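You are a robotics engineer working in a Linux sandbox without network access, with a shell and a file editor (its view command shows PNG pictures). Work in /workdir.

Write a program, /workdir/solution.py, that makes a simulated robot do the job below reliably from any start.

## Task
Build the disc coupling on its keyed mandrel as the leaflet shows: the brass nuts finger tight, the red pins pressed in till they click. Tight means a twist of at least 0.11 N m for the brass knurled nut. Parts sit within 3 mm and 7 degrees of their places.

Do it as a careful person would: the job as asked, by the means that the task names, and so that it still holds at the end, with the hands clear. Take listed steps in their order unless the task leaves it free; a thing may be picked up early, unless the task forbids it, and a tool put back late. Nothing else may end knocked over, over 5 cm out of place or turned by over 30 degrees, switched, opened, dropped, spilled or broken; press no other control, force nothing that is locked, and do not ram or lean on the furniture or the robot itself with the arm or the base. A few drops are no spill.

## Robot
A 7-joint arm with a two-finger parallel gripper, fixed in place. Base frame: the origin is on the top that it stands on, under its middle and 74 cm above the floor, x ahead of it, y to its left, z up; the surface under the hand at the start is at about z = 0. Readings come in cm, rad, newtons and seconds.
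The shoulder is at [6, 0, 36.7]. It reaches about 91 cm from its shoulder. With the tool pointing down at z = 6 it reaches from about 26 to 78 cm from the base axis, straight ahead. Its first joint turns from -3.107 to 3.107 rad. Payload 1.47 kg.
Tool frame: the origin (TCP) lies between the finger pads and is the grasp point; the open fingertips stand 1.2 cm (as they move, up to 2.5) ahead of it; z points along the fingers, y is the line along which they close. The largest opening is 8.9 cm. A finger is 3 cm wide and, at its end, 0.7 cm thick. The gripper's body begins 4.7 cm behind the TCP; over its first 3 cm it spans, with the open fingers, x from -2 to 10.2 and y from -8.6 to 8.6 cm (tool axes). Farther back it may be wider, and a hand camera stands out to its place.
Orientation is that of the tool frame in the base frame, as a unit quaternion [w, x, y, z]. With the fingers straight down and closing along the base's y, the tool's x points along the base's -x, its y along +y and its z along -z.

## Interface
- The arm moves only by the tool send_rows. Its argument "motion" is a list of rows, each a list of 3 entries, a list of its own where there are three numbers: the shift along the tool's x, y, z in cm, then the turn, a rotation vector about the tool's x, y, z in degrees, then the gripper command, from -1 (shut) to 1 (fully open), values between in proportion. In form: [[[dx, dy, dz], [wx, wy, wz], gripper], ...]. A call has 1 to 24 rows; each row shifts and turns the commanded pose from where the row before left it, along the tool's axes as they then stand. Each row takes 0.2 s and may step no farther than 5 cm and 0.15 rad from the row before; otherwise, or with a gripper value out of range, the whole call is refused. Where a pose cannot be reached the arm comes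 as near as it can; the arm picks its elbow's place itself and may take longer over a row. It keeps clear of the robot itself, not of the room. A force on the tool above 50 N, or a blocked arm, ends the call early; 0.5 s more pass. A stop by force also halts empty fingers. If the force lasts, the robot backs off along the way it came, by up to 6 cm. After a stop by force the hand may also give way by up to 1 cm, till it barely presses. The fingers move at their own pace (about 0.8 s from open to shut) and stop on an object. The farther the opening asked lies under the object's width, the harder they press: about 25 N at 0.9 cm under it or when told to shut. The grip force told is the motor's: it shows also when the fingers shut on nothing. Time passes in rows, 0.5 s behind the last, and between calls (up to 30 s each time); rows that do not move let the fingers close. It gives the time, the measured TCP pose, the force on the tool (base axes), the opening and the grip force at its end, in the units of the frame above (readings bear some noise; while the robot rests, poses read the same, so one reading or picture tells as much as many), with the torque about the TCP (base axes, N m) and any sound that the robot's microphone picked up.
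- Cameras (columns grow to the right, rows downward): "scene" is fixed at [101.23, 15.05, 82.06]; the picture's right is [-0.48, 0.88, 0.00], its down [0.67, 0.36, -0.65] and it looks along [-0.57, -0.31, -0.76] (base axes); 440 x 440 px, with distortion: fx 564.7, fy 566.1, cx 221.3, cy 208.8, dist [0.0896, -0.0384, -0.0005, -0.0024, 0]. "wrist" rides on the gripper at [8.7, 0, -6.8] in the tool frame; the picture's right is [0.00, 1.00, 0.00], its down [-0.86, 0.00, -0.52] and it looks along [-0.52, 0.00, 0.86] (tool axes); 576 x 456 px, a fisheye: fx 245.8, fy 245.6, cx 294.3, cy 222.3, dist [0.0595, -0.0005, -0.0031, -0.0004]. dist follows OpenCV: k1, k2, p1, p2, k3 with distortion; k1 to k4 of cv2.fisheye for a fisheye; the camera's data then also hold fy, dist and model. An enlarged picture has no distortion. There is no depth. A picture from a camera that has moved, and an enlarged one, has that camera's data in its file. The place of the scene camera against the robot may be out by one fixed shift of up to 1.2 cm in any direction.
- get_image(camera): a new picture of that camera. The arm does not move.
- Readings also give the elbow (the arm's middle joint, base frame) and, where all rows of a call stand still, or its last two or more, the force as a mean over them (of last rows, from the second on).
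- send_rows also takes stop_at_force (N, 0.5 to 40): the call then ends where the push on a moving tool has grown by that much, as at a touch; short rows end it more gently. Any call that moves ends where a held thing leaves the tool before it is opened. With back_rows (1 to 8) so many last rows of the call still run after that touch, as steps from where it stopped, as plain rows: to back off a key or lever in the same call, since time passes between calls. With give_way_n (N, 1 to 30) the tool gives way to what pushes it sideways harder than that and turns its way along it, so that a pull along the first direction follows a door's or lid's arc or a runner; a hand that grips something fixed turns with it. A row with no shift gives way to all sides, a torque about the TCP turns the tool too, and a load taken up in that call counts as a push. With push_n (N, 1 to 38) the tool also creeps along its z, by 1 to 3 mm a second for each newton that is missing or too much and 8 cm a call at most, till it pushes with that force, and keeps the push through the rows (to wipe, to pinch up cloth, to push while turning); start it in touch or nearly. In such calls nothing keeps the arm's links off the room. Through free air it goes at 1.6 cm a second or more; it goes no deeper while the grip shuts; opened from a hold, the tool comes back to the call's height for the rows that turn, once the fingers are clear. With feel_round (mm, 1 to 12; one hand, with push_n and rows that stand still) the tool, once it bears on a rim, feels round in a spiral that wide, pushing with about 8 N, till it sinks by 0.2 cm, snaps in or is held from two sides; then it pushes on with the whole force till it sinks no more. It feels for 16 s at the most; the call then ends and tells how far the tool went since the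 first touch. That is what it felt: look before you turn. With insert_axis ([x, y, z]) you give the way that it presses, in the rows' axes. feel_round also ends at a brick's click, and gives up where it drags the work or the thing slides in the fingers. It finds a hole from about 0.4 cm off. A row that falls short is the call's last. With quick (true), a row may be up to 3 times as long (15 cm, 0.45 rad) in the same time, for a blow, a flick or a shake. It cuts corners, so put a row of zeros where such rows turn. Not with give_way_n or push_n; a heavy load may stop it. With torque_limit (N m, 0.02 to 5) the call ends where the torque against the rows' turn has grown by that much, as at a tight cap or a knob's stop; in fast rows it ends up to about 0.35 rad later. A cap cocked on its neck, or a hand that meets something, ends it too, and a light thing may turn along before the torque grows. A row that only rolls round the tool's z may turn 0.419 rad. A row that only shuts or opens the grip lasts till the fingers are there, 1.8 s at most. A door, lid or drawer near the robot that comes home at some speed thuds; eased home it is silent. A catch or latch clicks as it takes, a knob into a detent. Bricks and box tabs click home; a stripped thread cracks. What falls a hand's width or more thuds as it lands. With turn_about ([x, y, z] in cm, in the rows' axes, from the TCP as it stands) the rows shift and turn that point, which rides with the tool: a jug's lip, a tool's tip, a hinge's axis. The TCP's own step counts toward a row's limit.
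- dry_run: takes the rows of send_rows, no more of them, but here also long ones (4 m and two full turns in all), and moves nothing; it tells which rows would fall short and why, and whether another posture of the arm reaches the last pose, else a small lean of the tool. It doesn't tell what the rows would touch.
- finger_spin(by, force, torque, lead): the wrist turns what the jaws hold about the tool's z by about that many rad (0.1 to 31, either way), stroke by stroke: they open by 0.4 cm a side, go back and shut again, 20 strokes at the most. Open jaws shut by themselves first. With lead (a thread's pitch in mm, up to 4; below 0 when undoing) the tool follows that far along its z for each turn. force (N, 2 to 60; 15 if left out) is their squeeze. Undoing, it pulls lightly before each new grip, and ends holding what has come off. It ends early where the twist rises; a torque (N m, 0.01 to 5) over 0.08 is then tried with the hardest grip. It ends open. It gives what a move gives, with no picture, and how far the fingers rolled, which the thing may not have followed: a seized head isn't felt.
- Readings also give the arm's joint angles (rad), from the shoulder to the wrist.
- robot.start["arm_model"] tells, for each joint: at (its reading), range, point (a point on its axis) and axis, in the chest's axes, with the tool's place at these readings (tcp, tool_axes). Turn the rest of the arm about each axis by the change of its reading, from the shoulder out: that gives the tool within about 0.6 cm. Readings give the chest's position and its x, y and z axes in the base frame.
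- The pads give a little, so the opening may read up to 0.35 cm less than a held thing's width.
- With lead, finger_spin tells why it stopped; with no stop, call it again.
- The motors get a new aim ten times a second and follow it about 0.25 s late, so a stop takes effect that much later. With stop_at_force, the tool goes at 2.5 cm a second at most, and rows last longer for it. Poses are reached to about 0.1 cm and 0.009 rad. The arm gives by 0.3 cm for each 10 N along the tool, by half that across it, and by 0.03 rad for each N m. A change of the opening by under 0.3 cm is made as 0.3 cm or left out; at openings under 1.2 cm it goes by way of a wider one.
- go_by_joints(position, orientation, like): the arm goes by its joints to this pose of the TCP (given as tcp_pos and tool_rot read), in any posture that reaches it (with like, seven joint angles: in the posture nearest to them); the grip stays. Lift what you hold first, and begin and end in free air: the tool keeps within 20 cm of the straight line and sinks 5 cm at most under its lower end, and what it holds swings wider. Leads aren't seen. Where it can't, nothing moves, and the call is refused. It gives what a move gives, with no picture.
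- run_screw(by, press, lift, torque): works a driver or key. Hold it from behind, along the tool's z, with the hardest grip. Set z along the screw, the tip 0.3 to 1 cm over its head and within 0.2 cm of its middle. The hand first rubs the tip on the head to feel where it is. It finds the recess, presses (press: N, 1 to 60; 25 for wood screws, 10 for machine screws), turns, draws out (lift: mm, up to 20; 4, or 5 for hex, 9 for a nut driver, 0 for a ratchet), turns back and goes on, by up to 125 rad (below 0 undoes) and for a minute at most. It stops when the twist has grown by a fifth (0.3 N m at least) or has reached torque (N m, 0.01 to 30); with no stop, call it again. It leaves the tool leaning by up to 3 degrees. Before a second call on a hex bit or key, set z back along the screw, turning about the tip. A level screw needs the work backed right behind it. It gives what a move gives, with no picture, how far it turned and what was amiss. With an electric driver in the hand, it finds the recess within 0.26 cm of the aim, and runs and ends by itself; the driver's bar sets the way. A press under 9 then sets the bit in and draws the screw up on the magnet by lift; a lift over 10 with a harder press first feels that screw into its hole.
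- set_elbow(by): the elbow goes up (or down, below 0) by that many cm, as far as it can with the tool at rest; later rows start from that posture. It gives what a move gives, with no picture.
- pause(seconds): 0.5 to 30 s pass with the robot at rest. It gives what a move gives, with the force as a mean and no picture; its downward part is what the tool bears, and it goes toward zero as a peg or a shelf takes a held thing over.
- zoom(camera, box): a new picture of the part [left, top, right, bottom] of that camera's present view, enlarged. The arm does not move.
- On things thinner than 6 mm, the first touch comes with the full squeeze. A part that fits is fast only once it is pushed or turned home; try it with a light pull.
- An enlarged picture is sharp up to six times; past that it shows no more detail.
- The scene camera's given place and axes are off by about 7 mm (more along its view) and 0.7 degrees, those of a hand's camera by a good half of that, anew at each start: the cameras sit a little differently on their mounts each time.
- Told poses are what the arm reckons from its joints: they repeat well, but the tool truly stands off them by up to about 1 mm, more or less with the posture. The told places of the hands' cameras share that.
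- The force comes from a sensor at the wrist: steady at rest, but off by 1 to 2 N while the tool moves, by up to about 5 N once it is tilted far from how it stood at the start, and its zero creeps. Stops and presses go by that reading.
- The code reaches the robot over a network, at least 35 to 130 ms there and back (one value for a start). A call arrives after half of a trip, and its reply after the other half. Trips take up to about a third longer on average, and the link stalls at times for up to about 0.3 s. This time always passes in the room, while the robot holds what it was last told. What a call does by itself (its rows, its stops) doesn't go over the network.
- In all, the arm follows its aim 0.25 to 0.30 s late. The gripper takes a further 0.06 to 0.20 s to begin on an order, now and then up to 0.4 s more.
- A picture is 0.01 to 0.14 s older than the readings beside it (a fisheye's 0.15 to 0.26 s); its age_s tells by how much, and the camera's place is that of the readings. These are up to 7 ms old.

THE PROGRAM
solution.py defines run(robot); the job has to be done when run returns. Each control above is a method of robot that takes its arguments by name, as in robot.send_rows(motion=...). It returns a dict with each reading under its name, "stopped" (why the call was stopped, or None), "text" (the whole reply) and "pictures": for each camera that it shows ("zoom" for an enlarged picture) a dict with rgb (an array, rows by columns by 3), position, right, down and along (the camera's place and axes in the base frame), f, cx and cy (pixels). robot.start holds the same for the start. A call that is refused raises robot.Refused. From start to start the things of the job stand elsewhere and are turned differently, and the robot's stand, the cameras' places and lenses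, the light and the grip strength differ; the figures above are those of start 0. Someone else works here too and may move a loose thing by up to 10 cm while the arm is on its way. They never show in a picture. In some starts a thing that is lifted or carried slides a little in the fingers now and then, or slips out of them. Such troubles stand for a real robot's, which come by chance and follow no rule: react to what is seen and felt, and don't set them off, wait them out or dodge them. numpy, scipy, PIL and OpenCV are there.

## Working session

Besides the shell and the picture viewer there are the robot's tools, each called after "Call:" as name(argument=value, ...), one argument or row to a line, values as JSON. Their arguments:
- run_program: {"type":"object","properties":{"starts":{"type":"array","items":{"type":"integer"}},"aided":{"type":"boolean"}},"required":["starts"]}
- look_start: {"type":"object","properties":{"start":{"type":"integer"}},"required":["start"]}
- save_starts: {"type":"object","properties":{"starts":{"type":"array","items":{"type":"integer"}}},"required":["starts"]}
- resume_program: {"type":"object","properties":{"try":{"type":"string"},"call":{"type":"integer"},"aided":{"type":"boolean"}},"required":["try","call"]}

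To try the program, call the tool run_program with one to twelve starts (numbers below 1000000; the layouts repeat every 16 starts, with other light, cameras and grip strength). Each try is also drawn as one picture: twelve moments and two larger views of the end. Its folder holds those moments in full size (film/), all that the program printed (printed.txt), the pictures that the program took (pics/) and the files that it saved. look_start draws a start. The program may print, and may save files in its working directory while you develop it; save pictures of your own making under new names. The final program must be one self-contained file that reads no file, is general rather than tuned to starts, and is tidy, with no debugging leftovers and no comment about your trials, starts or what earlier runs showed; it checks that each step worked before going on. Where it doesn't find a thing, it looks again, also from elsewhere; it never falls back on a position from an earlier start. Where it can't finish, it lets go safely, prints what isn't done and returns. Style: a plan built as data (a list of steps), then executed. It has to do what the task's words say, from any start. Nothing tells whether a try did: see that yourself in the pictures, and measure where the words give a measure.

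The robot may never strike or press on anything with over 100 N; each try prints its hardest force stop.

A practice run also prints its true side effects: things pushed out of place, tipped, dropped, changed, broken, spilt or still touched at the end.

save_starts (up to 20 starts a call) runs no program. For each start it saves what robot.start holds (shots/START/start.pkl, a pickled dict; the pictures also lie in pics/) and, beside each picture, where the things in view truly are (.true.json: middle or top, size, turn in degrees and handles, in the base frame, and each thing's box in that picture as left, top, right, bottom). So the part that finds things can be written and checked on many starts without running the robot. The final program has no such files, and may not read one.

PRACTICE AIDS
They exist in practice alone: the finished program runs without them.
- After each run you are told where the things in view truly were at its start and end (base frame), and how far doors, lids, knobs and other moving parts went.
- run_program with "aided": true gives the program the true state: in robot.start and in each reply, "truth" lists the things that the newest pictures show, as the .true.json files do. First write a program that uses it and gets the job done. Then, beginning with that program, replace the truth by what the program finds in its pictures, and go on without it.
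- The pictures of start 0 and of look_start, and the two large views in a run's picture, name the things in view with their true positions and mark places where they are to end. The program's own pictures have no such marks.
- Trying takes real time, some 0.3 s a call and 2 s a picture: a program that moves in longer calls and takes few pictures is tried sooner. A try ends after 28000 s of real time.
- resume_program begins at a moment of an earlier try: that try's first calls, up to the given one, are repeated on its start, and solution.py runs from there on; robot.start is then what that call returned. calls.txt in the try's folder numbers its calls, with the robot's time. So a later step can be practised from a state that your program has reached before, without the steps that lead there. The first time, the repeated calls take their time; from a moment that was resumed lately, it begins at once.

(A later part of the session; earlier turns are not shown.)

```bash
cd /workdir; cat src/f_plan.py
```

```text
# ---------------------------------------------------------------- keeping clear

CRUISE, FOLDED_REACH, ELBOW_ASIDE, ELBOW_FOLDED = 6.5, 24, 1.3, 2.55
POISE = (-0.36, 0.0, 2.42, 0.0, 0.8)


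class Bench:
    """What is known of the bench: the mandrel, what is built on it and what lies about."""

    def __init__(self, plate):
        self.mandrel, self.built, self.loose = Part("mandrel", plate), [], []
        self.grid = Grid(plate[:3, 3], 66, 0.4)
        self.relief = np.full((self.grid.size, self.grid.size), TALLEST, np.float32)
        self.tint = self.open = self.first_sight = None
        self.mirages = []

    @property
    def parts(self):
        return [self.mandrel, *self.built, *self.loose]

    def guides(self, kind):
        """The built parts by which a part of this kind is aimed, its base first."""
        stack = [self.mandrel, *self.built]
        return stack[[part.kind for part in stack].index(JOINTS[kind].base):]

    def seat(self, kind, slot, base=None):
        """Where a part belongs, given where its base is seen.

        The drilled hub shares the play of the key between the mandrel and the ring.
        """
        base = self.guides(kind)[0].pose if base is None else base
        play = wrap(yaw_of(base) - yaw_of(self.mandrel.pose)) * (kind == "drilled hub")
        return seat(kind, slot, base) @ turn(z=-0.15 * play)

    def height_of(self, part):
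        """How far a built part stands above its seat."""
        return part.pose[2, 3] - self.seat(part.kind, part.slot)[2, 3]

    def free_slots(self, kind, shoulder):
        """The slots still to be filled; the nearest comes last, so it can serve as a holder."""
        slots = sorted(range(len(JOINTS[kind].angles)),
                       key=lambda slot: gap(self.seat(kind, slot), frame(shoulder)))
        taken = [part.slot for part in self.built if part.kind == kind]
        return [slot for slot in slots[1:] + slots[:1] if slot not in taken]

    def take_stock(self, wide_shots, close_ups):
        """Finds the loose parts anew, and the relief of whatever else stands there."""
        self.tint = bench_tint(wide_shots, self.mandrel.pose)
        self.loose = [part for part in self.loose if part.slot is not None]
        self.map_relief(wide_shots + close_ups)
        used_up = JOINTS.keys() - self.lacking().keys()
        self.loose += [part for part in find_parts(close_ups, self.mandrel.pose, self.tint,
                                                   self.is_open) if part.kind not in used_up]
        self.first_sight = self.first_sight or (close_ups, np.vstack(
            [part.points for part in self.parts if part.kind in JOINTS] or [np.zeros((0, 3))]))
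        self.map_relief(wide_shots + close_ups)

    def lacking(self):
        """How many parts of each kind are neither built in nor known to lie about."""
        return (Counter({kind: len(joint.angles) for kind, joint in JOINTS.items()})
                - Counter(part.kind for part in self.parts))

    def likely_fallen(self, kind, shots):
        """What may be a part of this kind, in any stance, wherever something new has turned up."""
        known, plate = [part for part in self.parts if part.kind in JOINTS], self.mandrel.pose
        bolts, rated = apply(plate, [(*bolt, 0) for bolt in BOLTS])[:, :2], []
        spots = [spot for spot in newcomers(shots, *self.first_sight, plate, kind)
                 if self.open[self.grid.index(spot)] and np.hypot(*(bolts - spot).T).min() > 1]
        spots = (self.ground(spot) for spot in spots if not any(p.covers(spot) for p in known))
        for rank, spot in enumerate(islice(spots, 8)):
            if views := facing(shots, spot + UP)[:3]:
                quality, part = self.recognise(kind, spot, views)
                doubts = rank + 8 * sum(gap(part.pose, mirage) < 1.5 for mirage in self.mirages)
                if quality > 0.4:
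                    rated.append((quality - 0.03 * doubts, part))
        trace("fallen", kind, [(round(q, 2), p.tilt, p.middle.round(1).tolist()) for q, p in rated])
        return [part for _, part in sorted(rated, key=lambda pair: -pair[0])]

    def recognise(self, kind, spot, shots):
        """How well a part that rests near the spot fits the pictures, and that part."""
        pose, quality = identify(kind, spot, shots, self.bodies_near(frame(spot)))
        part = Part(kind, pose)
        if "hub" in kind and not part.tilt:
            part.pose = turn_to_keyway(pose, shots)
        return quality - 0.3 * (not has_its_colour(part, shots, self.tint)), part

    def bodies_near(self, pose, without=None):
        return [part.body for part in self.parts
                if part is not without and gap(part.pose, pose) < 12]

    def map_relief(self, shots):
        known = np.vstack([STAND.skin, *(part.points for part in self.parts)])
        self.relief, self.open = carve(self.grid, shots, self.tint, self.mandrel.pose, known)

    def ground(self, place):
        """The point under a place on the bench, the plate or a block."""
        tops = [part.shape.solids[0][2] for part in self.parts if part.kind not in JOINTS
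                and part.shape.covers(apply(inverse(part.pose), [*place[:2], 0]), 0)]
        return np.array([*place[:2], max(tops, default=0.0)])

    def is_open(self, place):
        on_plate = self.mandrel.shape.covers(apply(inverse(self.mandrel.pose), place), 0)
        return self.open[self.grid.index(place)] and not on_plate


class Obstacles:
    """How high things stand on a patch of the bench, when grown by various margins."""

    def __init__(self, bench, parts, grid):
        self.grid, self.grown = grid, {}
        self.heights = bench.relief[bench.grid.index(grid.points(0))]
        for part in parts:
            points = part.points
            np.maximum.at(self.heights, grid.index(points), points[:, 2])
        self.heights[[0, -1]] = self.heights[:, [0, -1]] = 0

    def headroom(self, points, margin):
        """The least height of the points over what stands within `margin` of them."""
        if margin not in self.grown:
            x, y = self.grid.stencil(margin + 1e-6)
            self.grown[margin] = cv2.dilate(self.heights, np.uint8(np.hypot(x, y) < margin + 0.03))
        return (points[..., 2] - self.grown[margin][self.grid.index(points)]).min()


class Planner:
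    """Chooses grasps and ways that the arm can reach and that touch nothing."""

    SQUEEZES = [(0.7, 1.5, 0.0), (0.4, 1.0, 0.7), (0.2, 0.6, 2.0)]

    def __init__(self, model, bench, parts):
        self.model, self.bench, self.parts, self.patches = model, bench, parts, {}
        self.wide = Obstacles(bench, parts, bench.grid)

    def near(self, place):
        key = tuple(np.rint(place[:2] / 6))
        if key not in self.patches:
            self.patches[key] = Obstacles(self.bench, self.parts, Grid(6 * np.array(key), 28, 0.1))
        return self.patches[key]

    def tightness(self, pose, openings):
        """A cost for how little room the hand has at a pose; infinite if it would touch."""
        fingers, rest = (apply(pose, np.vstack(cloud))
                         for cloud in zip(*(hand_points(round(w, 1)) for w in openings)))
        obstacles = self.near(pose[:3, 3])
        for finger_margin, margin, cost in self.SQUEEZES:
            if (obstacles.headroom(fingers, finger_margin) > 0.09
                    and obstacles.headroom(rest, margin) > margin):
                return cost
        return np.inf

    def arm_is_clear(self, joints):
        poses, points, _ = self.model.forward(np.atleast_2d(joints))
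        flange = poses[:, :3, 3] - 24 * poses[:, :3, 2]
        links = [np.linspace(points[:, 5], end, 4) for end in (flange, points[:, [3, 5]].mean(1))]
        links = np.reshape(links, (-1, 3))
        links = links[np.hypot(*(links - self.model.shoulder)[:, :2].T) > 22]
        return not len(links) or self.wide.headroom(links, 5.5) > 5.5

    def rank(self, poses, openings, costs):
        """Yields (index, cost, joints) for the usable poses, the best first."""
        costs = np.array([cost + self.tightness(pose, widths) if np.isfinite(cost) else cost
                          for pose, widths, cost in zip(poses, openings, costs)])
        roomy = np.flatnonzero(np.isfinite(costs))
        if len(roomy):
            joints, strain = self.model.solve(np.array(poses)[roomy])
            reach = np.hypot(*self.model.wrist(np.array(poses)[roomy])[:, :2].T)
            total = (costs[roomy] + strain + 0.15 * abs(joints[:, 6])
                     + 0.8 * np.clip(FOLDED_REACH - reach, 0, None))
            for k in np.argsort(total)[:np.isfinite(total).sum()]:
                pose, cloud = poses[roomy[k]], hand_cloud(max(openings[roomy[k]]))
                heights = np.linspace(self.shortfall(pose, cloud) + 1, -0.3, 5)
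                postures, arrived = self.model.descend(np.array([raised(pose, z) for z in heights]),
                                                       np.tile(joints[k], (5, 1)))
                if all(arrived & (abs(postures[:, 2]) < ELBOW_ASIDE)) and self.arm_is_clear(postures):
                    yield roomy[k], total[k], joints[k]

    def shortfall(self, poses, cloud):
        """By how much points that ride with the tool are too low for travel at these poses."""
        poses = np.reshape(poses, (-1, 4, 4))
        points = cloud @ poses[:, :3, :3].transpose(0, 2, 1) + poses[:, None, :3, 3]
        return max(0.0, 2.2 - self.wide.headroom(points, 2.0), CRUISE - points[..., 2].min())

    def way_is_clear(self, first, last, cloud):
        joints = np.linspace(first, last, int(abs(last - first).max() / 0.02) + 2)
        return (self.shortfall(self.model.forward(joints)[0], cloud) < 0.8
                and self.arm_is_clear(joints))

    def postures_above(self, joints):
        """Postures to pass through on the way from or to the given one."""
        pose = self.model.forward(joints[None])[0][0]
        bearing = np.arctan2(pose[1, 3], pose[0, 3] - self.model.shoulder[0])
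        found = [self.model.follow(raised(pose, height), joints) for height in (5, 12, 22)]
        return [*(posture for posture in found if posture is not None),
                np.array([bearing, *POISE, joints[6]])]

    def routes(self, first, last, cloud):
        """Yields clear ways between two postures, as lists of postures, the shortest first."""
        stops = np.array([first, last, *self.postures_above(first), *self.postures_above(last)])
        lengths = abs(stops[:, None, :6] - stops[:, :6]).max(axis=2) + 0.05
        is_clear = lru_cache(lambda begin, end: self.way_is_clear(stops[begin], stops[end], cloud))
        ways = [[0, *via, 1] for count in range(4)
                for via in permutations(range(2, len(stops)), count)]
        for way in sorted(ways, key=lambda way: lengths[way[:-1], way[1:]].sum()):
            if all(map(is_clear, way, way[1:])):
                yield stops[way[1:]]

    def free_places(self, near):
        """Poses on the bare bench with room round them, in easy reach and not far off."""
        grid = self.bench.grid
        points, bare = grid.points(0)[..., :2], (self.wide.heights < 0.1) & self.bench.open
        room = grid.cell * cv2.distanceTransform(bare.astype(np.uint8), cv2.DIST_L2, 5)
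        reach, detour, from_plate = (np.linalg.norm(points - place[:2], axis=2) for place in
                                     (self.model.shoulder, near, self.bench.mandrel.middle))
        score = (20 + np.minimum(room, 8) - 0.04 * detour - 0.15 * abs(from_plate - 16)
                 - 0.3 * np.clip(abs(reach - 48) - 10, 0, None))
        return [shift(*grid.place(*cell)) @ turn(z=angle * DEG)
                for cell in grid.peaks(score * (room > 3.5), 0, 6, 8) for angle in range(0, 360, 30)]


# ---------------------------------------------------------------- grasps

# To turn a part over, the hand tilts by `tip` before it sets the part down.
Grasp = namedtuple("Grasp", "pose width opening cost fit_to_place tip", defaults=[0.0])
FLANGES = {"studded hub": (STUD_SIDE, HUB_HEIGHT - FLANGE / 2),
           "drilled hub": (KEY_SIDE, FLANGE / 2)}
AT_A_WALL = -8 * DEG
LEANS = [(10, 0.2), (15, 0.5), (20, 0.7), (20, 1.1), (35, 1.1)]


def pinch(point, floor, width, heading, tilt=0.0, offset=0.0, cost=0.0, fit_to_place=True,
          slack=0.9, roll=0.0):
    """A grasp round `point` with the fingers' lowest corner at the height `floor`.

    The point lies `offset` from the middle of the pads, towards the camera.
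    """
    to_corner = FINGER_HALF_WIDTH + offset * np.sign(tilt)
    depth = (point[2] - floor - to_corner * abs(np.sin(tilt))) / np.cos(tilt)
    pose = (frame(point) @ hand_down(heading) @ turn(x=roll) @ turn(y=tilt)
            @ shift(-offset, 0, depth - tip_depth(width)))
    return Grasp(pose, width, min(width + slack, MAX_OPENING), cost if depth > 0.12 else np.inf,
                 fit_to_place)


def grasps(part, north):
    """The ways to take hold of a part as it lies; some only serve to move it elsewhere."""
    headings, yaw = north + np.arange(0, 360, 15) * DEG, yaw_of(part.pose)
    leaning = [(side * tilt * DEG, -side * offset, 1 + tilt / 20)
               for tilt, offset in LEANS for side in (-1, 1)]
    if part.overturned:
        return list(flank_grasps(part))
    if part.tilt in (LYING, PROPPED):
        return list(lying_grasps(part))
    if part.kind == "studded hub":
        return [pinch(apply(part.pose, (*polar(1.28, arm), 2.35)), 1.3 - abs(tilt) / 30, 7.04,
                      yaw + arm + side * np.pi / 2, tilt * DEG, cost=abs(tilt) / 8, slack=1.6)
                for arm, side, tilt in product(STUD_SIDE, (-1, 1), (0, -10, 10, -20, 20))]
    if part.kind == "drilled hub":
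        return [pinch(apply(part.pose, (0, 0, 2.2)), 1.25, 3.8, heading, tilt, offset, cost)
                for heading in headings for tilt, offset, cost in [(0, 0, 0), *leaning[:6]]]
    if part.kind == "flex ring":
        return [pinch(apply(part.pose, (*polar(BOLT_CIRCLE, bush), 0.9)), 0.47, 1.4,
                      yaw + bush + np.pi + aside, tilt, offset, cost + 0.5 * abs(aside))
                for bush, aside in product(KEY_SIDE, np.arange(-150, 181, 30) * DEG)
                for tilt, offset, cost in [(0, 0, 0), *leaning[:8]]]
    point, nut = part.middle + 0.2 * UP, part.kind == "brass nut"
    holds = [(0, offset, 2 * abs(offset)) for offset in (0, -0.55, 0.55, -1.1, 1.1)] + leaning
    found = [pinch(point + 0.2 * nut * UP, point[2] - 0.45, 2 * RADIUS[part.kind], heading, tilt,
                   offset, cost + 3 * (slack < 0.9), not (part.tilt or nut and offset), slack)
             for heading, (tilt, offset, cost), slack in product(headings, holds, (0.9, 0.5))]
    found += [pinch(point, point[2] - 0.55, 2 * RADIUS[part.kind], heading, AT_A_WALL, -1.1, 6,
                    False) for heading in headings]
    if part.tilt == INVERTED:
        found += [pinch(part.middle, part.middle[2] - 0.35, 2 * RADIUS[part.kind], heading, 0,
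                        -1.1, -4, False)._replace(tip=55 * DEG) for heading in headings]
    return found


def flank_grasps(hub):
    """Grasps of an overturned hub by the flanks of a level or raised arm, from its end."""
    arms, z = FLANGES[hub.kind]
    for arm, side, steeper in product(arms, (1, -1), (0, 12, 24)):
        point = apply(hub.pose, (*polar(3.25, arm), z))
        x, y, rise = apply(hub.pose, (0, 0, z)) - point
        tilt = min(np.arctan2(np.hypot(x, y), -rise), 50 * DEG) - steeper * DEG
        hand = hand_down(np.arctan2(side * y, side * x), side * tilt)
        yield Grasp(frame(point) @ hand @ shift(z=-tip_depth(2.25)), 2.25, 3.5,
                    steeper / 10 if rise < 0.5 else np.inf, False)


def lying_grasps(part):
    """Grasps of a pin or sleeve on its side: by its sides, by its ends or by a pin's shank.

    To be stood up, it is held with the fingers slanting towards its lower end.
    """
    ahead, pitch = part.heading, np.arcsin(-part.pose[2, 2])
    length = part.shape.skin[:, 2].max()
    holds = [(part.middle, 2 * RADIUS[part.kind], 0.0, 0.0),
             (apply(part.pose, (0, 0, length / 2)), length, np.pi / 2, 4.0)]
    if part.kind == "red pin":
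        holds.append((apply(part.pose, (0, 0, 0.9)), 0.6, 0.0, 4.0))
    for (point, width, across, extra), side, tilt, offset, (under, slack) in product(
            holds, (1, -1), [AT_A_WALL, *np.arange(-40, 61, 10) * DEG],
            (-1.25, -1.1, -0.6, 0, 0.6, 1.1, 1.25), [(0.55, 0.9), (0.32, 0.55)]):
        slant = side * tilt - pitch
        to_place = not extra and side > 0 and slant > 34 * DEG and offset == -1.1
        cost = abs(slant - 50 * DEG) * 3 if to_place else 0.5 + abs(tilt) + abs(offset) / 2
        grasp = pinch(point, point[2] - under, width, ahead + across + (side < 0) * np.pi, tilt,
                      offset, cost + extra + 3 * (slack < 0.9), to_place, slack,
                      -0.6 * side * pitch * bool(across))
        yield grasp if clasps(grasp, part) else grasp._replace(cost=np.inf)


def clasps(grasp, part):
    """Whether nothing wider than the grasp comes between the pads."""
    x, y, z = apply(inverse(grasp.pose), part.points).T
    between = (abs(x) < FINGER_HALF_WIDTH + 0.15) & (z < tip_depth(grasp.width) + 0.15)
    return not (abs(y[between]) > grasp.width / 2 + 0.25).any()


# ---------------------------------------------------------------- where parts go

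# A part's slots lie at `angles` on a circle of `radius`, `rise` above the foot of its base.
# It first meets its guide `entry` above the seat and is let go of `release` above the seat.
Joint = namedtuple("Joint", "base radius angles rise entry release")
RING_SEAT = HUB_HEIGHT + BUSH_HEIGHT
JOINTS = {
    "studded hub": Joint("mandrel", 0, [0], PLATE_TOP, MANDREL_TOP - PLATE_TOP, 0),
    "spacer bush": Joint("studded hub", BOLT_CIRCLE, STUD_SIDE, HUB_HEIGHT, 2.1, 0),
    "flex ring": Joint("studded hub", 0, [0], RING_SEAT, 1.1, 0),
    "brass nut": Joint("studded hub", BOLT_CIRCLE, STUD_SIDE, RING_SEAT + RING_THICKNESS, 0.8, 0.55),
    "drilled hub": Joint("studded hub", 0, [0], RING_SEAT + RING_HEIGHT, 1.3, 0),
    "red pin": Joint("drilled hub", BOLT_CIRCLE, KEY_SIDE, FLANGE - PIN_SHANK, PIN_SHANK, 0.9)}


def release_height(part):
    """Slanting fingers cannot take a spacer all the way down, so it slides the rest."""
    return JOINTS[part.kind].release + 0.9 * (part.kind == "spacer bush" and part.tilt == LYING)


def seat(kind, slot, base):
    """Where a part belongs, given the pose of the part that it goes on."""
    joint = JOINTS[kind]
    return base @ shift(*polar(joint.radius, joint.angles[slot]), joint.rise)


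def like_turns(kind):
    """The turns about its axis that make no difference to a part."""
    if kind in WAIST:
        return [turn(z=angle) for angle in np.arange(0, 360, 15) * DEG]
    return [turn(z=angle) for angle in (KEY_SIDE if kind == "flex ring" else [0])]


def nominal_seat(kind, slot, plate):
    base = JOINTS[kind].base
    return seat(kind, slot, plate if base == "mandrel" else nominal_seat(base, 0, plate))
```

```bash
cd /workdir; cat src/g_scout.py src/i_plan.py
```

```text
# ---------------------------------------------------------------- moving and looking

SURVEY_HEIGHT, INSPECTION_HEIGHT = 32, 14
NEAR_VIEWS = [(-13, 0), (-13, 25), (13, 25), (13, 0), (13, -25), (-13, -25)]
FAR_VIEWS = [(-13, 42), (13, 42), (34, 22), (34, 0), (34, -22), (13, -42), (-13, -42)]


class Missing(Setback):
    """A part is not where it was thought to be."""


class Scout:
    """Takes the hand about the bench and keeps track of what is where."""

    def __init__(self, robot):
        self.arm, self.bench = Arm(robot), Bench(shift(40))
        self.load = self.hold = self.held = None

    def planner(self, without=(), extra=()):
        parts = [part for part in self.bench.parts if part not in without]
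        return Planner(self.arm.model, self.bench, [*parts, *extra])

    def riders(self):
        """Points of the hand and of what it holds, in the tool frame."""
        load = [apply(self.held, self.load.shape.skin[::9])] if self.load else []
        return np.vstack([hand_cloud(self.arm.opening), *load])

    def rise(self, extra=0.0):
        """Goes straight up till the hand is clear of all things."""
        height = self.planner().shortfall(self.arm.pose, self.riders()) + extra
        if height > 0.3:
            self.arm.glide(raised(self.arm.pose, height), step=1.0)

    def travel(self, pose, joints):
        """Goes to the pose, or as far above it as is needed to stay clear of all things."""
        self.rise()
        planner, cloud = self.planner(), self.riders()
        last = self.arm.model.follow(raised(pose, planner.shortfall(pose, cloud)), joints)
        for skipped in (0, 2, 4, 6) if last is not None else ():
            for route in islice(planner.routes(self.arm.joints, last, cloud), skipped, skipped + 1):
                with suppress(Refusal):
                    for posture in route:
                        self.arm.swing(posture)
                    return
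        raise Refusal("there is no clear way for the arm")

    def go_to_any(self, choices):
        """Travels to the first of some (pose, joints) that the arm can get to."""
        for pose, joints in islice(choices, 5):
            with suppress(Refusal):
                self.travel(pose, joints)
                self.arm.settle()
                return pose
        raise Refusal("the arm cannot get there")

    def visit(self, poses, costs):
        """Goes to the best of several viewpoints."""
        joints, strain = self.arm.model.solve(poses)
        folded = np.clip(joints[:, 3] - ELBOW_FOLDED, 0, None)
        order = np.argsort(strain + 10 * folded + costs)[:np.isfinite(strain).sum()]
        self.go_to_any((poses[best], joints[best]) for best in order)

    def overlook(self, place, height=SURVEY_HEIGHT):
        """Brings the camera over a place, or as near to that as the arm reaches."""
        shoulder = self.arm.model.shoulder[:2]
        away = place[:2] - shoulder
        bearing, poses, costs = np.arctan2(away[1], away[0]), [], []
        for reach, aside in product(np.arange(28, 82, 4), np.arange(-120, 121, 60) * DEG):
            pose = hand_down(bearing + aside, 25 * DEG)
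            pose[:2, 3] = shoulder + polar(reach, bearing) - (pose @ self.arm.camera)[:2, 3]
            poses.append(raised(pose, height))
            costs.append(abs(reach - np.hypot(*away)) / 4 + 0.2 * abs(aside))
        self.visit(poses, costs)

    def sides(self, place):
        """Yields each time that the camera has come to another side of a place."""
        away = place - self.arm.model.shoulder
        for heading in np.arctan2(away[1], away[0]) + np.array([0, THIRD, -THIRD]):
            with suppress(Refusal):
                self.visit([shift(*place[:2], 14) @ hand_down(heading)], [0])
                yield

    def plate_candidates(self):
        pictures = self.arm.robot.start["pictures"]
        yield from plate_guesses([Shot(picture, Mount()) for picture in pictures.values()])
        for bearing in np.array([0, -60, -120, 60, 120]) * DEG:
            self.overlook(np.array(polar(55, bearing)))
            yield from plate_guesses([self.arm.picture()])

    def find_mandrel(self):
        for guess in self.plate_candidates():
            self.bench = Bench(guess)
            self.overlook(guess[:3, 3])
            shot = self.arm.close_up(guess[:3, 3], 10)
            fit = max((locate_plate(guess @ turn(z=yaw), shot, 3) for yaw in (0, np.pi / 2)),
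                      key=lambda fit: fit.quality)
            if fit.quality > 0.5:
                self.bench = Bench(levelled(fit.pose))
                return shot
        raise Setback("the mandrel is nowhere to be seen")

    def scan(self, views):
        """Wide and enlarged pictures from over places that are given in the plate's frame."""
        wide_shots, close_ups = [], []
        for place in apply(self.bench.mandrel.pose, [(*view, 0) for view in views]):
            with suppress(Refusal):
                self.overlook(place)
                if self.arm.opening < MAX_OPENING - 0.5:
                    self.arm.jaws(MAX_OPENING)
                wide_shots.append(self.arm.picture())
                close_ups.append(self.arm.close_up(place, 20))
        if not wide_shots:
            raise Setback("the bench could not be looked over")
        return wide_shots, close_ups

    def survey(self):
        """Finds the mandrel and the parts, and calibrates the camera on the way."""
        shots = [self.find_mandrel()]
        mandrel, mount = self.bench.mandrel, self.arm.mount
        wide_shots, close_ups = self.scan(NEAR_VIEWS)
        shots += close_ups
        mandrel.pose = calibrate(mount, mandrel.pose, shots).pose
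        self.bench.take_stock(wide_shots, close_ups)
        shots += [self.arm.close_up(mandrel.points[::50]) for _ in self.sides(mandrel.middle)]
        mandrel.pose = turn_to_key(calibrate(mount, mandrel.pose, shots).pose, shots)

    def seek(self, kind, shots, least):
        """Has a close look at the likeliest places of a fallen part, and notes the best find."""
        finds = []
        for guess in self.bench.likely_fallen(kind, shots)[:3]:
            with suppress(Refusal):
                self.overlook(guess.middle, INSPECTION_HEIGHT)
                shot = self.arm.close_up(guess.points[::20], 1.5)
                finds.append(self.bench.recognise(kind, self.bench.ground(guess.middle), [shot]))
                trace("inspected", kind, finds[-1][0], finds[-1][1].tilt, finds[-1][1].middle, shot=shot, body=finds[-1][1].body)
                if finds[-1][0] > 0.75:
                    break
        quality, part = max(finds, key=lambda find: find[0], default=(0, None))
        if quality > least:
            self.bench.loose.append(part)

    def look_again(self):
        """Surveys the loose parts anew; farther out too, unless all of them show clearly."""
        wide_shots, close_ups = [], []
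        for views, least in ((NEAR_VIEWS, 0.62), (FAR_VIEWS, 0.45)):
            for gathered, more in zip((wide_shots, close_ups), self.scan(views)):
                gathered += more
            self.bench.take_stock(wide_shots, close_ups)
            for kind in self.bench.lacking().elements():
                self.seek(kind, close_ups, least)
                self.bench.map_relief(wide_shots + close_ups)
            trace("looked again", dict(self.bench.lacking()), [(p.kind[:5], p.tilt, p.middle.round(1).tolist()) for p in self.bench.loose if p.kind in JOINTS])
            if not self.bench.lacking():
                return

    def pinpoint(self, part):
        """Locates a loose part closely from where the hand is; it may rest another way up."""
        shot = self.arm.close_up(part.points[::20], 1.0)
        others = self.bench.bodies_near(part.pose, part)
        fit = locate_loose(part, [shot], others)
        if part.kind == "brass nut" or part.kind in WAIST and fit.quality < 0.7:
            if part.slot is None:
                other = identify(part.kind, self.bench.ground(part.middle), [shot], others)
            else:
                other = locate(part.body, [shot], dict.fromkeys(range(3), (0.4, 0.1)),
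                               [0.15, 0.15, 0.15, 0.05, 0.05, 0.1], others)
            fit = other if other.quality > fit.quality + 0.05 else fit
        trace("pinpoint", part.kind, fit.quality, (fit.pose - part.pose)[:3, 3], part.tilt, Part(part.kind, fit.pose).tilt, shot=shot, body=Body(part.shape, fit.pose))
        if fit.quality < 0.4:
            self.bench.loose.remove(part)
            self.bench.mirages.append(part.pose)
            raise Missing(f"the {part.kind} is not where it was")
        part.pose = fit.pose

    def check_grip(self):
        self.arm.settle()
        if self.arm.opening < 0.3:
            kind, self.load = self.load.kind, None
            raise Missing(f"the {kind} has slipped out of the fingers")

    def check_load(self):
        """Measures how the held part sits in the fingers, and whether it has slid down."""
        self.check_grip()
        arm, part = self.arm, self.load
        body = Body(part.shape, arm.pose @ self.held)
        shot = arm.close_up(apply(body.pose, part.shape.skin[::20]), 0.8)
        as_taken, pivot = (arm.pose @ shift(z=2) @ turn(y=np.arctan2(-pose[2, 0], -pose[2, 2]))
                           for pose in (self.hold.pose, arm.pose))
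        fit = locate(body, [shot], {0: (0.1, 0.1)}, [0.3, 0.05, 0.06, 0.01, 0.01, 0.05],
                     pivot=as_taken)
        slid = locate(body, [shot], {0: (0.1, 0.1), 2: (0.9, 0.1), 4: (24 * DEG, 3 * DEG)},
                      [0.06, 0.05, 0.6, 0.01, 0.2, 0.05], pivot=pivot)
        trace("held", part.kind, fit.quality, untwist(inverse(pivot) @ fit.pose @ inverse(body.pose) @ pivot), slid.quality, untwist(inverse(pivot) @ slid.pose @ inverse(body.pose) @ pivot), arm.opening, shot=shot, body=Body(part.shape, fit.pose))
        fit = slid if slid.quality > fit.quality + 0.07 else fit
        if fit.quality < 0.45:
            raise Setback(f"the {part.kind} sits askew in the fingers")
        self.held = inverse(arm.pose) @ fit.pose

    def sight(self, parts):
        """An enlarged picture of parts of the stack, past what the hand holds."""
        shot = self.arm.close_up(np.vstack([part.points[::40] for part in parts]), 0.3)
        if self.load:
            shot.blockers.append(Body(self.load.shape, self.arm.pose @ self.held))
        return shot

    def fit_stack(self, parts, shots):
        """Where the first of some built parts seems to be, as the arm stands now.

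        The key lets the parts swivel a little, which is noted.
        """
        body, mandrel = joined(parts), self.bench.mandrel
        others = [] if mandrel in parts else [mandrel.body]
        fit = locate(body, shots, {0: (0.15, 0.15), 1: (0.15, 0.15), 5: (10 * DEG, 2 * DEG)},
                     [0.15, 0.15, 0.07, 0.003, 0.003, 0.1], others)
        trace("stack", parts[0].kind, fit.quality, untwist(inverse(body.pose) @ fit.pose), shot=shots[-1], body=Body(body.shape, fit.pose))
        if fit.quality < 0.35:
            raise Setback(f"the {parts[0].kind} is not seen in its place")
        swivel = turn(z=yaw_of(fit.pose) - yaw_of(body.pose))
        for part in parts if others else ():
            part.pose = mandrel.pose @ swivel @ inverse(mandrel.pose) @ part.pose
        return fit.pose

    def sighting(self, part, lean):
        """Whether a built part, leaning by up to `lean`, shows from here; its height is noted."""
        stack = self.bench.guides(part.kind)
        with suppress(Setback):
            shot = self.sight(stack)
            seen = self.fit_stack(stack, [shot]) @ inverse(stack[0].pose) @ part.pose
            across = 0.03 if part.kind in WAIST else 0.1
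            fit = locate(Body(part.shape, seen), [shot],
                         {0: (0, 0.1), 2: (1.4, 0.07), 3: (lean, 4 * DEG), 4: (lean, 4 * DEG)},
                         [across, across, 1, 0.02 + lean / 2, 0.02 + lean / 2, 0.05],
                         self.bench.bodies_near(part.pose, part))
            trace("sighting", part.kind, fit.quality, untwist(inverse(seen) @ fit.pose), "height", fit.pose[2, 3] - seen[2, 3] + self.bench.height_of(part), shot=shot, body=Body(part.shape, fit.pose))
            rise = fit.pose[2, 3] - seen[2, 3]
            if fit.quality > 0.55 and self.bench.height_of(part) + rise > -0.4:
                part.pose = raised(part.pose, rise)
                return True
        return False

    def is_seated(self, part, allowance, lean=0.0):
        """Whether a built part stands no higher than that over its seat, as seen from any side."""
        self.rise()
        self.arm.settle()
        seen = False
        for _ in chain([None], self.sides(self.bench.mandrel.middle)):
            if self.sighting(part, lean):
                seen = True
                if self.bench.height_of(part) < allowance:
                    return True
        if not seen:
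            self.bench.built.remove(part)
            raise Missing(f"the {part.kind} is not in its place")
        return False


# ---------------------------------------------------------------- the plan

Step = namedtuple("Step", "name action arguments")
TRIES = 9
PLAN = [
    Step("survey the bench", Builder.survey, ()),
    Step("make room round the mandrel", Builder.make_room, ()),
    Step("fit the studded hub", Builder.place, ("studded hub", 1)),
    *(Step(f"fit spacer bush {n}", Builder.place, ("spacer bush", n)) for n in (1, 2, 3)),
    Step("fit the flex ring", Builder.place, ("flex ring", 1)),
    *(step for n in (1, 2, 3) for step in (
        Step(f"start brass nut {n}", Builder.place, ("brass nut", n)),
        Step(f"tighten brass nut {n}", Builder.tighten, (n,)))),
    Step("fit the drilled hub", Builder.place, ("drilled hub", 1)),
    *(step for n in (1, 2, 3) for step in (
        Step(f"insert red pin {n}", Builder.place, ("red pin", n)),
        Step(f"press red pin {n}", Builder.press, (n,))))]


def attempt(builder, step):
    """Carries a step out, recovering from setbacks; tells whether it worked."""
    setback = None
    for _ in range(TRIES):
        try:
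            if setback:
                builder.recover(setback)
            step.action(builder, *step.arguments)
            return True
        except Setback as new:
            print(f"{step.name}: {new}")
            trace("SETBACK", new)
            setback = new
    return False


def run(robot):
    builder = Builder(robot)
    for index, step in enumerate(PLAN):
        trace("STEP", step.name, builder=builder)
        if not attempt(builder, step):
            print("Not done:", ", ".join(step.name for step in PLAN[index:]))
            break
    with suppress(Setback):
        if builder.load:
            builder.set_down()
        builder.rise(extra=6)
```

```bash
cd /workdir; cat src/h_builder.py
```

```text
# ---------------------------------------------------------------- handling parts

class Unreachable(Setback):
    """A grasp is beyond the arm; another may do."""


class Handler(Scout):
    """Picks parts up and sets them down."""

    def __init__(self, robot):
        super().__init__(robot)
        self.failed = []

    def distrust(self, hold):
        """A cost for the likeness of a grasp to those that have failed."""
        return sum(1.5 + 2.5 * (hold.pose[:3, 0] @ pose[:3, 0] > 0.85) for pose in self.failed
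                   if gap(hold.pose, pose) < 1.5 and lean_between(hold.pose, pose) < 5 * DEG)

    def options(self, part, planner, to_place=False):
        """Yields (cost, index, grasp, joints) for the usable grasps of a part, the best first."""
        holds = grasps(part, yaw_of(self.bench.mandrel.pose))
        costs = [np.inf if to_place and not hold.fit_to_place else hold.cost + self.distrust(hold)
                 for hold in holds]
        openings = [(hold.width, hold.opening) for hold in holds]
        for index, cost, joints in planner.rank([hold.pose for hold in holds], openings, costs):
            yield cost, index, holds[index], joints

    def descend(self, target, force=4):
        """Goes down to the pose, pausing short of it; tells whether nothing stopped the hand."""
        return all(self.arm.glide(raised(target, height), step=0.5, stop_at_force=force)
                   for height in (0.5, 0) if self.arm.pose[2, 3] > target[2, 3] + height + 0.1)

    def pick(self, part, index, joints):
        arm, north = self.arm, yaw_of(self.bench.mandrel.pose)
        hold = grasps(part, north)[index]
        self.failed.append(hold.pose)
        self.rise()
        arm.jaws(hold.opening)
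        try:
            self.go_to_any([(hold.pose, joints)])
        except Refusal:
            raise Unreachable(f"the hand cannot get over the {part.kind} that way") from None
        expected = part.pose
        self.pinpoint(part)
        if lean_between(expected, part.pose) > 15 * DEG:
            raise Unreachable(f"the {part.kind} rests otherwise than it seemed")
        hold = grasps(part, north)[index]
        if not arm.can_glide(hold.pose):
            trace("unreachable", hold.pose[:3, 3], arm.joints)
            raise Unreachable(f"the hand cannot get down to the {part.kind} that way")
        if not self.descend(hold.pose) and arm.pose[2, 3] > hold.pose[2, 3] + 0.2:
            raise Missing(f"the hand met something over the {part.kind}")
        trace("at grasp", untwist(inverse(hold.pose) @ arm.pose), arm.force)
        arm.jaws(0)
        trace("shut", arm.opening, hold.width, arm.force)
        self.bench.loose.remove(part)
        if not -0.4 < arm.opening - hold.width < 0.2:
            arm.jaws(hold.opening)
            raise Missing(f"the fingers did not close on the {part.kind}")
        self.failed.pop()
        self.load, self.hold, self.held = part, hold, inverse(arm.pose) @ part.pose
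        self.held[1, 3], part.slot = (inverse(hold.pose) @ part.pose)[1, 3], None
        arm.glide(raised(arm.pose, 1.2), step=0.3)
        trace("lifted", arm.force, arm.opening)
        self.rise()
        self.check_grip()

    def let_go(self):
        self.load = None
        self.arm.jaws(self.hold.width + 0.6)

    def parking(self, planner):
        """Yields (pose, joints) to set the held part down at, such that it is easy to take."""
        part, width = self.load, self.hold.width
        tool = frame(rotation=self.hold.pose[:3, :3]) @ turn(y=self.hold.tip)
        middle = apply(tool @ self.held, (0, 0, WAIST.get(part.kind, 0)))
        fingers = [hand_points(round(opening, 1))[0] for opening in (width, width + 0.6)]
        lowest = apply(tool, np.vstack([self.riders(), *fingers]))[:, 2].min()
        tool = shift(*-middle[:2], 0.1 - lowest) @ tool
        moves = planner.free_places(self.arm.pose[:3, 3])
        costs = np.arange(len(moves)) / 60
        if part.tilt in (LYING, PROPPED):
            again = pinch((0, 0, 0.7), 0.15, 1.4, part.heading, 55 * DEG, -1.1).pose
            usable = planner.rank([move @ again for move in moves], [(1.4, 2.3)] * len(moves), costs)
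            costs = np.full(len(moves), np.inf)
            for index, cost, _ in islice(usable, 30):
                costs[index] = cost
        for index, _, joints in planner.rank([move @ tool for move in moves],
                                             [(width, width + 0.6)] * len(moves), costs):
            yield moves[index] @ tool, joints

    def set_down(self):
        """Stands or lays the held part on a free spot of the bench, or else where it was."""
        if self.load.overturned:
            return self.stand_up()
        part, back = self.load, (self.hold.pose, self.arm.model.solve([self.hold.pose])[0][0])
        pose = self.go_to_any([*islice(self.parking(self.planner()), 4), back])
        self.descend(raised(pose, -0.15), force=3)
        trace("set down", part.kind, (self.arm.pose - pose)[:3, 3], self.arm.force, self.arm.reply["stopped"], self.arm.pose[:3, 3])
        self.check_grip()
        tilt, part.pose = LYING if part.tilt == PROPPED else part.tilt, self.arm.pose @ self.held
        if tilt and not self.hold.tip:
            part.pose = resting(part.kind, self.bench.ground(part.middle), part.heading, tilt).pose
        elif not tilt:
            part.pose = raised(levelled(part.pose), self.bench.ground(part.middle)[2])
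        self.let_go()
        self.bench.loose.append(part)
        self.rise()
        if self.hold.tip:
            raise Missing(f"the {part.kind} has been turned over and has to be found anew")

    def dangle(self):
        """Points the fingers down; the hub swivels between their tips and hangs straight."""
        arm, tips = self.arm, shift(z=tip_depth(self.hold.width))
        x, _, z = apply(inverse(tips) @ self.held, (0, 0, FLANGES[self.load.kind][1]))
        self.held = tips @ turn(y=-np.arctan2(x, z)) @ inverse(tips) @ self.held
        self.rise(extra=2)
        arm.glide(frame(arm.pose[:3, 3]) @ hand_down(yaw_of(arm.pose)), step=1.0)
        return apply(inverse(tips) @ self.held, self.load.shape.skin[::5])

    def stand_up(self):
        """Lets a hanging hub touch the bench, then draws it along and down onto its foot."""
        arm, width, points = self.arm, self.hold.width, self.dangle()
        forward, angles = -np.sign(self.held[0, 2]), np.linspace(0, np.pi / 2, 10)
        heights = np.array([apply(turn(y=-forward * a), points)[:, 2].max() for a in angles])
        ahead = 1.3 * angles[1] * (np.cumsum(heights) - heights[0]) - 5
        path = [shift(forward * x, 0, z + tip_depth(width)) @ hand_down(0)
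                for x, z in zip(ahead, heights)]
        lane = np.array([(forward * x, y, 0.2) for x in range(-7, 8) for y in range(-4, 5)])
        planner = self.planner()
        moves = planner.free_places(arm.pose[:3, 3])
        costs = [k / 60 + 5 * (planner.wide.headroom(apply(move, lane), 0.8) < 0)
                 for k, move in enumerate(moves)]
        ways = planner.rank([move @ path[-1] for move in moves], [(width, width + 0.6)] * len(moves),
                            costs)
        start = self.go_to_any((moves[k] @ path[0], joints) for k, _, joints in ways)
        self.descend(raised(start, -1), force=3)
        excess = np.clip((arm.pose - start)[2, 3], -1, 1)
        trace("dangling", excess, arm.force, arm.opening)
        for pose, angle in zip(path[1:], angles[1:]):
            if not arm.glide(raised(start @ inverse(path[0]) @ pose, excess * np.cos(angle)), 0.4,
                             stop_at_force=10):
                break
            trace("drawn", angle, arm.force, arm.opening)
        self.let_go()
        self.rise()
        raise Missing("the hub has been stood up and has to be found anew")

    def relocate(self, part):
        """Moves a part to where it is easier to take; tells whether it has any grasp."""
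        for _, index, _, joints in islice(self.options(part, self.planner([part])), 1):
            trace("relocate", part.kind, part.middle)
            self.pick(part, index, joints)
            self.set_down()
            return True
        return False

    def make_room(self):
        """Moves away the small parts that could hardly be reached once the stack stands."""
        if self.bench.lacking():
            self.look_again()
        plate = self.bench.mandrel.pose
        stack = [Part(kind, nominal_seat(kind, slot, plate))
                 for kind, joint in JOINTS.items() for slot in range(len(joint.angles))]
        for part in sorted(self.bench.loose, key=lambda part: -gap(part.pose, plate)):
            if part.kind in WAIST and gap(part.pose, plate) < 13:
                movable = [other for other in self.bench.loose if other.kind in JOINTS]
                if next(self.options(part, self.planner(movable, stack)), [np.inf])[0] > 4:
                    self.relocate(part)

    def deliveries(self, part, slot, held, width, planner):
        """Yields (cost, turn, joints) for the ways to bring a held part to its seat."""
        place = raised(self.bench.seat(part.kind, slot), release_height(part))
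        turns = like_turns(part.kind)
        for index, cost, joints in planner.rank(
                [place @ like @ inverse(held) for like in turns],
                [(width, width + 0.6)] * len(turns), [0] * len(turns)):
            yield cost, turns[index], joints

    def holds_to_fit(self, part, slot):
        """Yields (cost, part, index, joints) for good grasps that also serve to fit the part."""
        planner, best = self.planner([part]), 6.0
        for cost, index, hold, joints in islice(self.options(part, planner, True), 12):
            if cost > best - 0.3:
                return
            held = inverse(hold.pose) @ part.pose
            cost += next(self.deliveries(part, slot, held, hold.width, planner), [np.inf])[0]
            if cost < best:
                best = cost
                yield cost, part, index, joints

    def fetch(self, kind):
        """Picks up a part, moving things first if need be; returns the slot that it can go to."""
        for _ in range(8):
            parts = [part for part in self.bench.loose if part.kind == kind]
            parts = [part for part in parts if part.slot is not None] or parts
            if not parts:
                raise Missing(f"no {kind} is to be seen")
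            with suppress(Unreachable):
                for slot in self.bench.free_slots(kind, self.arm.model.shoulder):
                    holds = [hold for part in parts for hold in self.holds_to_fit(part, slot)]
                    if holds:
                        trace("fetch", kind, slot, min(hold[0] for hold in holds))
                        self.pick(*min(holds, key=lambda hold: hold[0])[1:])
                        return slot
                in_the_way = [other for other in self.bench.loose
                              if other.kind in JOINTS and 0 < gap(other.pose, parts[0].pose) < 9]
                if not any(self.relocate(part) for part in parts + in_the_way):
                    break
        self.bench.mirages += [part.pose for part in parts]
        raise Missing(f"no {kind} can be taken hold of")


# ---------------------------------------------------------------- building

TWIST_AIMED_AT, LEAST_TWIST, THREAD_PITCH_MM = 0.16, 0.12, 1.0
PRESS_FORCES = (24, 32, 40)
# How high a pin that has wedged in its hole may stand, and how far lean, to be pressed in.
PIN_WEDGED = (1.9, 8 * DEG)
FEELERS = [(0, 0), (0, 0), *(polar(radius, k * np.pi / 3 + radius * 5)
                            for radius in (0.15, 0.3) for k in range(6))]


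class Builder(Handler):
    """Fits and fastens the parts."""

    def aim(self, kind, slot):
        """Brings the held part over its seat; returns the pose that it is to take there."""
        guides, entry = self.bench.guides(kind), JOINTS[kind].entry
        place = self.bench.seat(kind, slot)
        ways = self.deliveries(self.load, slot, self.held, self.hold.width, self.planner())
        pose = self.go_to_any((place @ like @ inverse(self.held), joints) for _, like, joints in ways)
        like = inverse(place) @ pose @ self.held
        self.check_load()
        shots = [self.sight(guides)]
        goal = self.bench.seat(kind, slot, self.fit_stack(guides, shots)) @ like
        if not self.arm.glide(raised(goal, entry + 1) @ inverse(self.held), 0.5, stop_at_force=4):
            self.check_grip()
            raise Setback(f"the {kind} met something on its way down")
        self.check_load()
        shots.append(self.sight(guides))
        return self.bench.seat(kind, slot, self.fit_stack(guides, shots)) @ like

    def insert(self, kind, slot):
        """Lowers the held part along its guide, feeling round if it catches on the top."""
        arm, entry, release = self.arm, JOINTS[kind].entry, release_height(self.load)
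        goal, bottom = self.aim(kind, slot), release - 0.15
        for offset in FEELERS:
            seated = shift(*offset) @ goal @ inverse(self.held)
            for height in (0.6, 0.25):
                arm.glide(raised(seated, entry + height), step=0.3)
            trace("poised", (arm.pose - seated)[:3, 3], arm.force)
            arm.glide(raised(seated, max(entry - 1.3, bottom)), 0.12, stop_at_force=9)
            trace("entered", (arm.pose - seated)[:3, 3], arm.force, arm.reply["stopped"])
            if not arm.reply["stopped"] and entry - 1.3 > bottom:
                arm.glide(raised(seated, bottom), 0.25, stop_at_force=9)
                trace("lowered", (arm.pose - seated)[:3, 3], arm.force, arm.reply["stopped"])
            if kind not in WAIST:
                self.check_load()
            height = (arm.pose @ self.held - goal)[2, 3]
            if height < release + 0.25:
                return
            arm.glide(raised(arm.pose, entry + 1 - height), step=0.4)
            self.check_load()
        raise Setback(f"the {kind} does not go on")

    def spin(self, angle):
        """Turns the nut between the fingers; returns the twist at which it stopped, or zero."""
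        text = self.arm.command("finger_spin", by=angle, force=15, torque=TWIST_AIMED_AT,
                                lead=THREAD_PITCH_MM)["text"]
        self.arm.aimed, self.arm.grip = self.arm.pose, 2 * self.arm.opening / MAX_OPENING - 1
        trace("spin", self.arm.pose[:3, 3], self.arm.force, self.arm.reply["time_s"], text[text.find("fingers rolled"):][:300])
        slipped = re.search(r"strokes slip, at about (\d+\.\d+)", text)
        return float(slipped[1]) if slipped else TWIST_AIMED_AT * ("rose to the torque" in text)

    def put_on(self, kind):
        """Takes a part to a slot and leaves it there; a nut is started on its thread."""
        slot = self.fetch(kind)
        part = self.load
        with suppress(Missing):
            self.insert(kind, slot)
            if kind == "brass nut" and self.arm.pose[2, 2] < -0.998:
                self.spin(2 * np.pi)
        self.let_go()
        part.slot, part.pose = slot, raised(self.bench.seat(kind, slot), JOINTS[kind].release)
        self.bench.built.append(part)
        allowed = PIN_WEDGED if kind == "red pin" else (JOINTS[kind].release + 0.35,)
        if not self.is_seated(part, *allowed):
            self.bench.loose.append(self.bench.built.pop())
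            raise Setback(f"the {kind} has not gone all the way on")
        if kind not in ("brass nut", "red pin"):
            part.pose = self.bench.seat(kind, slot)
        return part

    def place(self, kind, number):
        """Sees to it that so many parts of a kind are on the stack; returns the last one.

        A part that can only get to another slot than the one that is due is stood there and
        taken anew.
        """
        if sum(part.kind == kind for part in self.bench.built) < number:
            due = self.bench.free_slots(kind, self.arm.model.shoulder)[0]
            if self.put_on(kind).slot != due:
                self.bench.loose.append(self.bench.built.pop())
                self.put_on(kind)
        return self.bench.built[-1]

    def hover(self, part, height, openings):
        """Brings the upright hand over a built part.

        Returns the tool pose that has the fingertips `height` above the part's seat.
        """
        self.rise()
        self.arm.jaws(openings[0])
        place = self.bench.seat(part.kind, part.slot)
        holds = [shift(z=height + tip_depth(openings[-1])) @ hand_down(heading)
                 for heading in np.arange(0, 360, 30) * DEG]
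        ways = self.planner([part]).rank([place @ hold for hold in holds], [openings] * len(holds),
                                         [0] * len(holds))
        hold = inverse(place) @ self.go_to_any((place @ holds[k], joints) for k, _, joints in ways)
        guides = self.bench.guides(part.kind)
        base = self.fit_stack(guides, [self.sight(guides)])
        return self.bench.seat(part.kind, part.slot, base) @ hold

    def tighten(self, number):
        """Runs a nut down its stud till the twist shows that it is tight."""
        arm, nut = self.arm, self.place("brass nut", number)
        home = self.hover(nut, 0.55, (2.6, 2 * RADIUS[nut.kind]))
        if not self.descend(raised(home, self.bench.height_of(nut))):
            raise Setback("the fingers met something over the nut")
        for _ in range(5):
            twist_reached = self.spin(31)
            if twist_reached:
                break
            follow = max((home - arm.pose)[2, 3] + 0.05, -0.4)
            arm.glide(raised(arm.pose, follow), 0.2, stop_at_force=5)
        self.arm.jaws(2.6)
        if not self.is_seated(nut, 0.3) or twist_reached < LEAST_TWIST:
            raise Setback("the nut is not tight")
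        nut.pose = self.bench.seat(nut.kind, nut.slot)

    def press(self, number):
        """Presses a pin in with the shut fingers, harder each time, till it clicks."""
        arm, pin = self.arm, self.place("red pin", number)
        home = self.hover(pin, PIN_LENGTH, (0,))
        if not self.descend(raised(home, 2.1)):
            raise Setback("the fingers met something over the pin")
        for force in PRESS_FORCES:
            arm.glide(raised(home, 0.3), 0.15, stop_at_force=6)
            trace("touch", (arm.pose - home)[:3, 3], arm.force, arm.reply.get("heard"), bool(arm.reply["stopped"]))
            arm.glide(raised(arm.aimed, -2.5), 0.11, stop_at_force=force)
            clicked = bool(arm.reply.get("heard"))
            trace("press", force, (arm.pose - home)[:3, 3], arm.force, arm.reply.get("heard"), bool(arm.reply["stopped"]))
            arm.glide(raised(home, 2.1), 0.4)
            if clicked:
                break
        if not self.is_seated(pin, 0.35 if clicked else 0.2):
            raise Setback("the pin has not clicked home")
        pin.pose = self.bench.seat(pin.kind, pin.slot)

    def recover(self, setback):
        """Frees the hand and, if a part has gone astray, finds out anew what lies where."""
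        try:
            if self.load:
                self.check_grip()
                self.set_down()
        except Missing as loss:
            setback = loss
        if isinstance(setback, Missing):
            self.look_again()
```

```bash
cd /workdir; ls runs | tail -8; for s in 8 10 13; do echo "== $s"; grep -v -E "REFUSED|poised|entered|lowered| stack |at grasp| lifted| spin " runs/021_start$s/trace.txt | sed -E 's/looked again (\{[^}]*\}).*/looked again \1/' | cut -c1-170 | tail -32; done
```

```text
020_start1
020_start3
020_start5
020_start7
021_start10
021_start12
021_start13
021_start8
== 8
520 shut 0.00 1.40 [-0.46 -0.06 0.18]
521 SETBACK the fingers did not close on the flex ring
551 looked again {}
551 fetch flex ring 0 1.69
555 pinpoint flex ring 0.55 [0.01 -0.00 0.01] 0 0
559 shut 0.00 1.40 [-0.56 -0.08 0.28]
560 SETBACK the fingers did not close on the flex ring
589 looked again {}
589 fetch flex ring 0 1.74
593 pinpoint flex ring 0.56 [-0.01 -0.00 0.00] 0 0
597 shut 0.00 1.40 [-0.35 0.33 0.19]
598 SETBACK the fingers did not close on the flex ring
627 looked again {}
627 fetch flex ring 0 1.87
631 pinpoint flex ring 0.61 [-0.05 0.03 0.01] 0 0
635 shut 0.00 1.40 [-0.79 -0.06 -0.24]
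636 SETBACK the fingers did not close on the flex ring
666 looked again {}
666 fetch flex ring 0 2.39
670 pinpoint flex ring 0.60 [-0.06 0.07 0.01] 0 0
674 shut 0.00 1.40 [-0.19 0.05 -0.27]
675 SETBACK the fingers did not close on the flex ring
705 looked again {}
705 fetch flex ring 0 2.65
710 pinpoint flex ring 0.54 [-0.05 0.01 0.01] 0 0
714 shut 0.00 1.40 [-0.65 0.51 0.13]
715 SETBACK the fingers did not close on the flex ring
744 looked again {}
744 fetch flex ring 0 2.28
749 pinpoint flex ring 0.52 [0.03 0.05 0.00] 0 0
753 shut 0.00 1.40 [-0.43 0.50 -0.22]
754 SETBACK the fingers did not close on the flex ring
== 10
455 inspected brass nut 0.87 90 [39.50 -19.22 0.80]
455 looked again {}
455 fetch brass nut 2 1.09
459 pinpoint brass nut 0.99 [0.00 -0.06 0.00] 0 0
463 shut 1.60 1.60 [0.26 -0.65 0.12]
471 held brass nut 0.97 [0.04 -0.03 0.01 0.001 -0.003 -0.001] 0.97 [0.02 -0.02 0.03 0.001 -0.010 -0.000] 1.60
475 held brass nut 0.99 [-0.04 -0.01 0.00 0.001 -0.002 -0.001] 1.00 [-0.02 -0.01 -0.02 0.001 -0.009 -0.001] 1.60
484 sighting brass nut 0.99 [-0.01 -0.00 0.01 0.001 -0.005 0.000] height 0.56
484 STEP tighten brass nut 1
493 STOPPED finger_spin the twist at the wrist rose to the torque asked for [43.32, -5.4, 8.13] 2.48
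497 sighting brass nut 0.96 [-0.02 -0.00 -0.50 0.005 -0.012 0.000] height 0.05
497 STEP start brass nut 2
497 relocate brass nut [70.94 -31.07 0.80]
503 pinpoint brass nut 1.00 [-0.02 0.01 0.00] 0 0
507 shut 1.60 1.60 [-0.09 -0.46 0.00]
511 HEARD thud
513 DROPPED brass nut [68.94 -29.74 11.00]
514 SETBACK the brass nut has slipped out of the fingers
543 looked again {}
543 fetch brass nut 1 0.13
547 pinpoint brass nut 0.85 [0.80 -0.43 0.80] 0 90
547 fetch brass nut 1 2.94
554 pinpoint brass nut 1.00 [-0.05 -0.09 0.00] 0 0
558 shut 1.60 1.60 [-0.41 -0.26 -0.03]
561 SETBACK the arm cannot get there
562 SETBACK the arm cannot get there
563 SETBACK the arm cannot get there
564 SETBACK the arm cannot get there
565 SETBACK the arm cannot get there
566 SETBACK the arm cannot get there
567 SETBACK the arm cannot get there
568 SETBACK the arm cannot get there
== 13
421 looked again {}
421 SETBACK no spacer bush can be taken hold of
450 fallen spacer bush [(0.19, 90, [30.4, -20.5, 0.7])]
454 inspected spacer bush 0.62 90 [30.13 -20.37 0.70]
454 looked again {}
454 relocate spacer bush [30.13 -20.37 0.70]
459 pinpoint spacer bush 0.79 [-0.25 -0.37 0.00] 90 90
459 SETBACK no spacer bush can be taken hold of
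487 fallen spacer bush [(-0.09, 90, [30.4, -20.5, 0.7]), (0.08, 90, [42.6, -24.0, 0.7])]
491 inspected spacer bush 0.65 90 [42.63 -24.06 1.70]
496 inspected spacer bush 0.65 90 [30.15 -20.36 0.70]
496 looked again {}
496 SETBACK no spacer bush can be taken hold of
523 fallen spacer bush [(-0.12, 90, [30.4, -20.5, 0.7]), (-0.04, 90, [42.7, -23.8, 0.7])]
527 inspected spacer bush 0.69 90 [42.75 -23.94 1.70]
532 inspected spacer bush 0.67 90 [30.32 -20.27 0.70]
532 looked again {}
532 SETBACK no spacer bush can be taken hold of
559 fallen spacer bush [(-0.12, 90, [30.4, -20.5, 0.7]), (-0.71, 90, [43.0, -23.7, 0.7])]
563 inspected spacer bush 0.64 90 [30.36 -20.56 0.70]
568 inspected spacer bush 0.68 90 [42.90 -23.78 1.70]
568 looked again {}
568 SETBACK no spacer bush can be taken hold of
597 fallen spacer bush [(-0.09, 90, [30.4, -20.5, 0.7]), (0.38, 90, [53.4, -24.5, 0.7])]
600 inspected spacer bush 0.23 90 [53.05 -23.91 0.70]
604 inspected spacer bush 0.63 90 [30.33 -20.15 0.70]
604 looked again {}
604 relocate spacer bush [30.33 -20.15 0.70]
612 pinpoint spacer bush 0.77 [0.05 0.15 -0.00] 90 90
616 shut 0.99 1.00 [0.08 -0.08 0.27]
622 DROPPED spacer bush [29.91 -20.19 9.19]
623 SETBACK the spacer bush has slipped out of the fingers
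```

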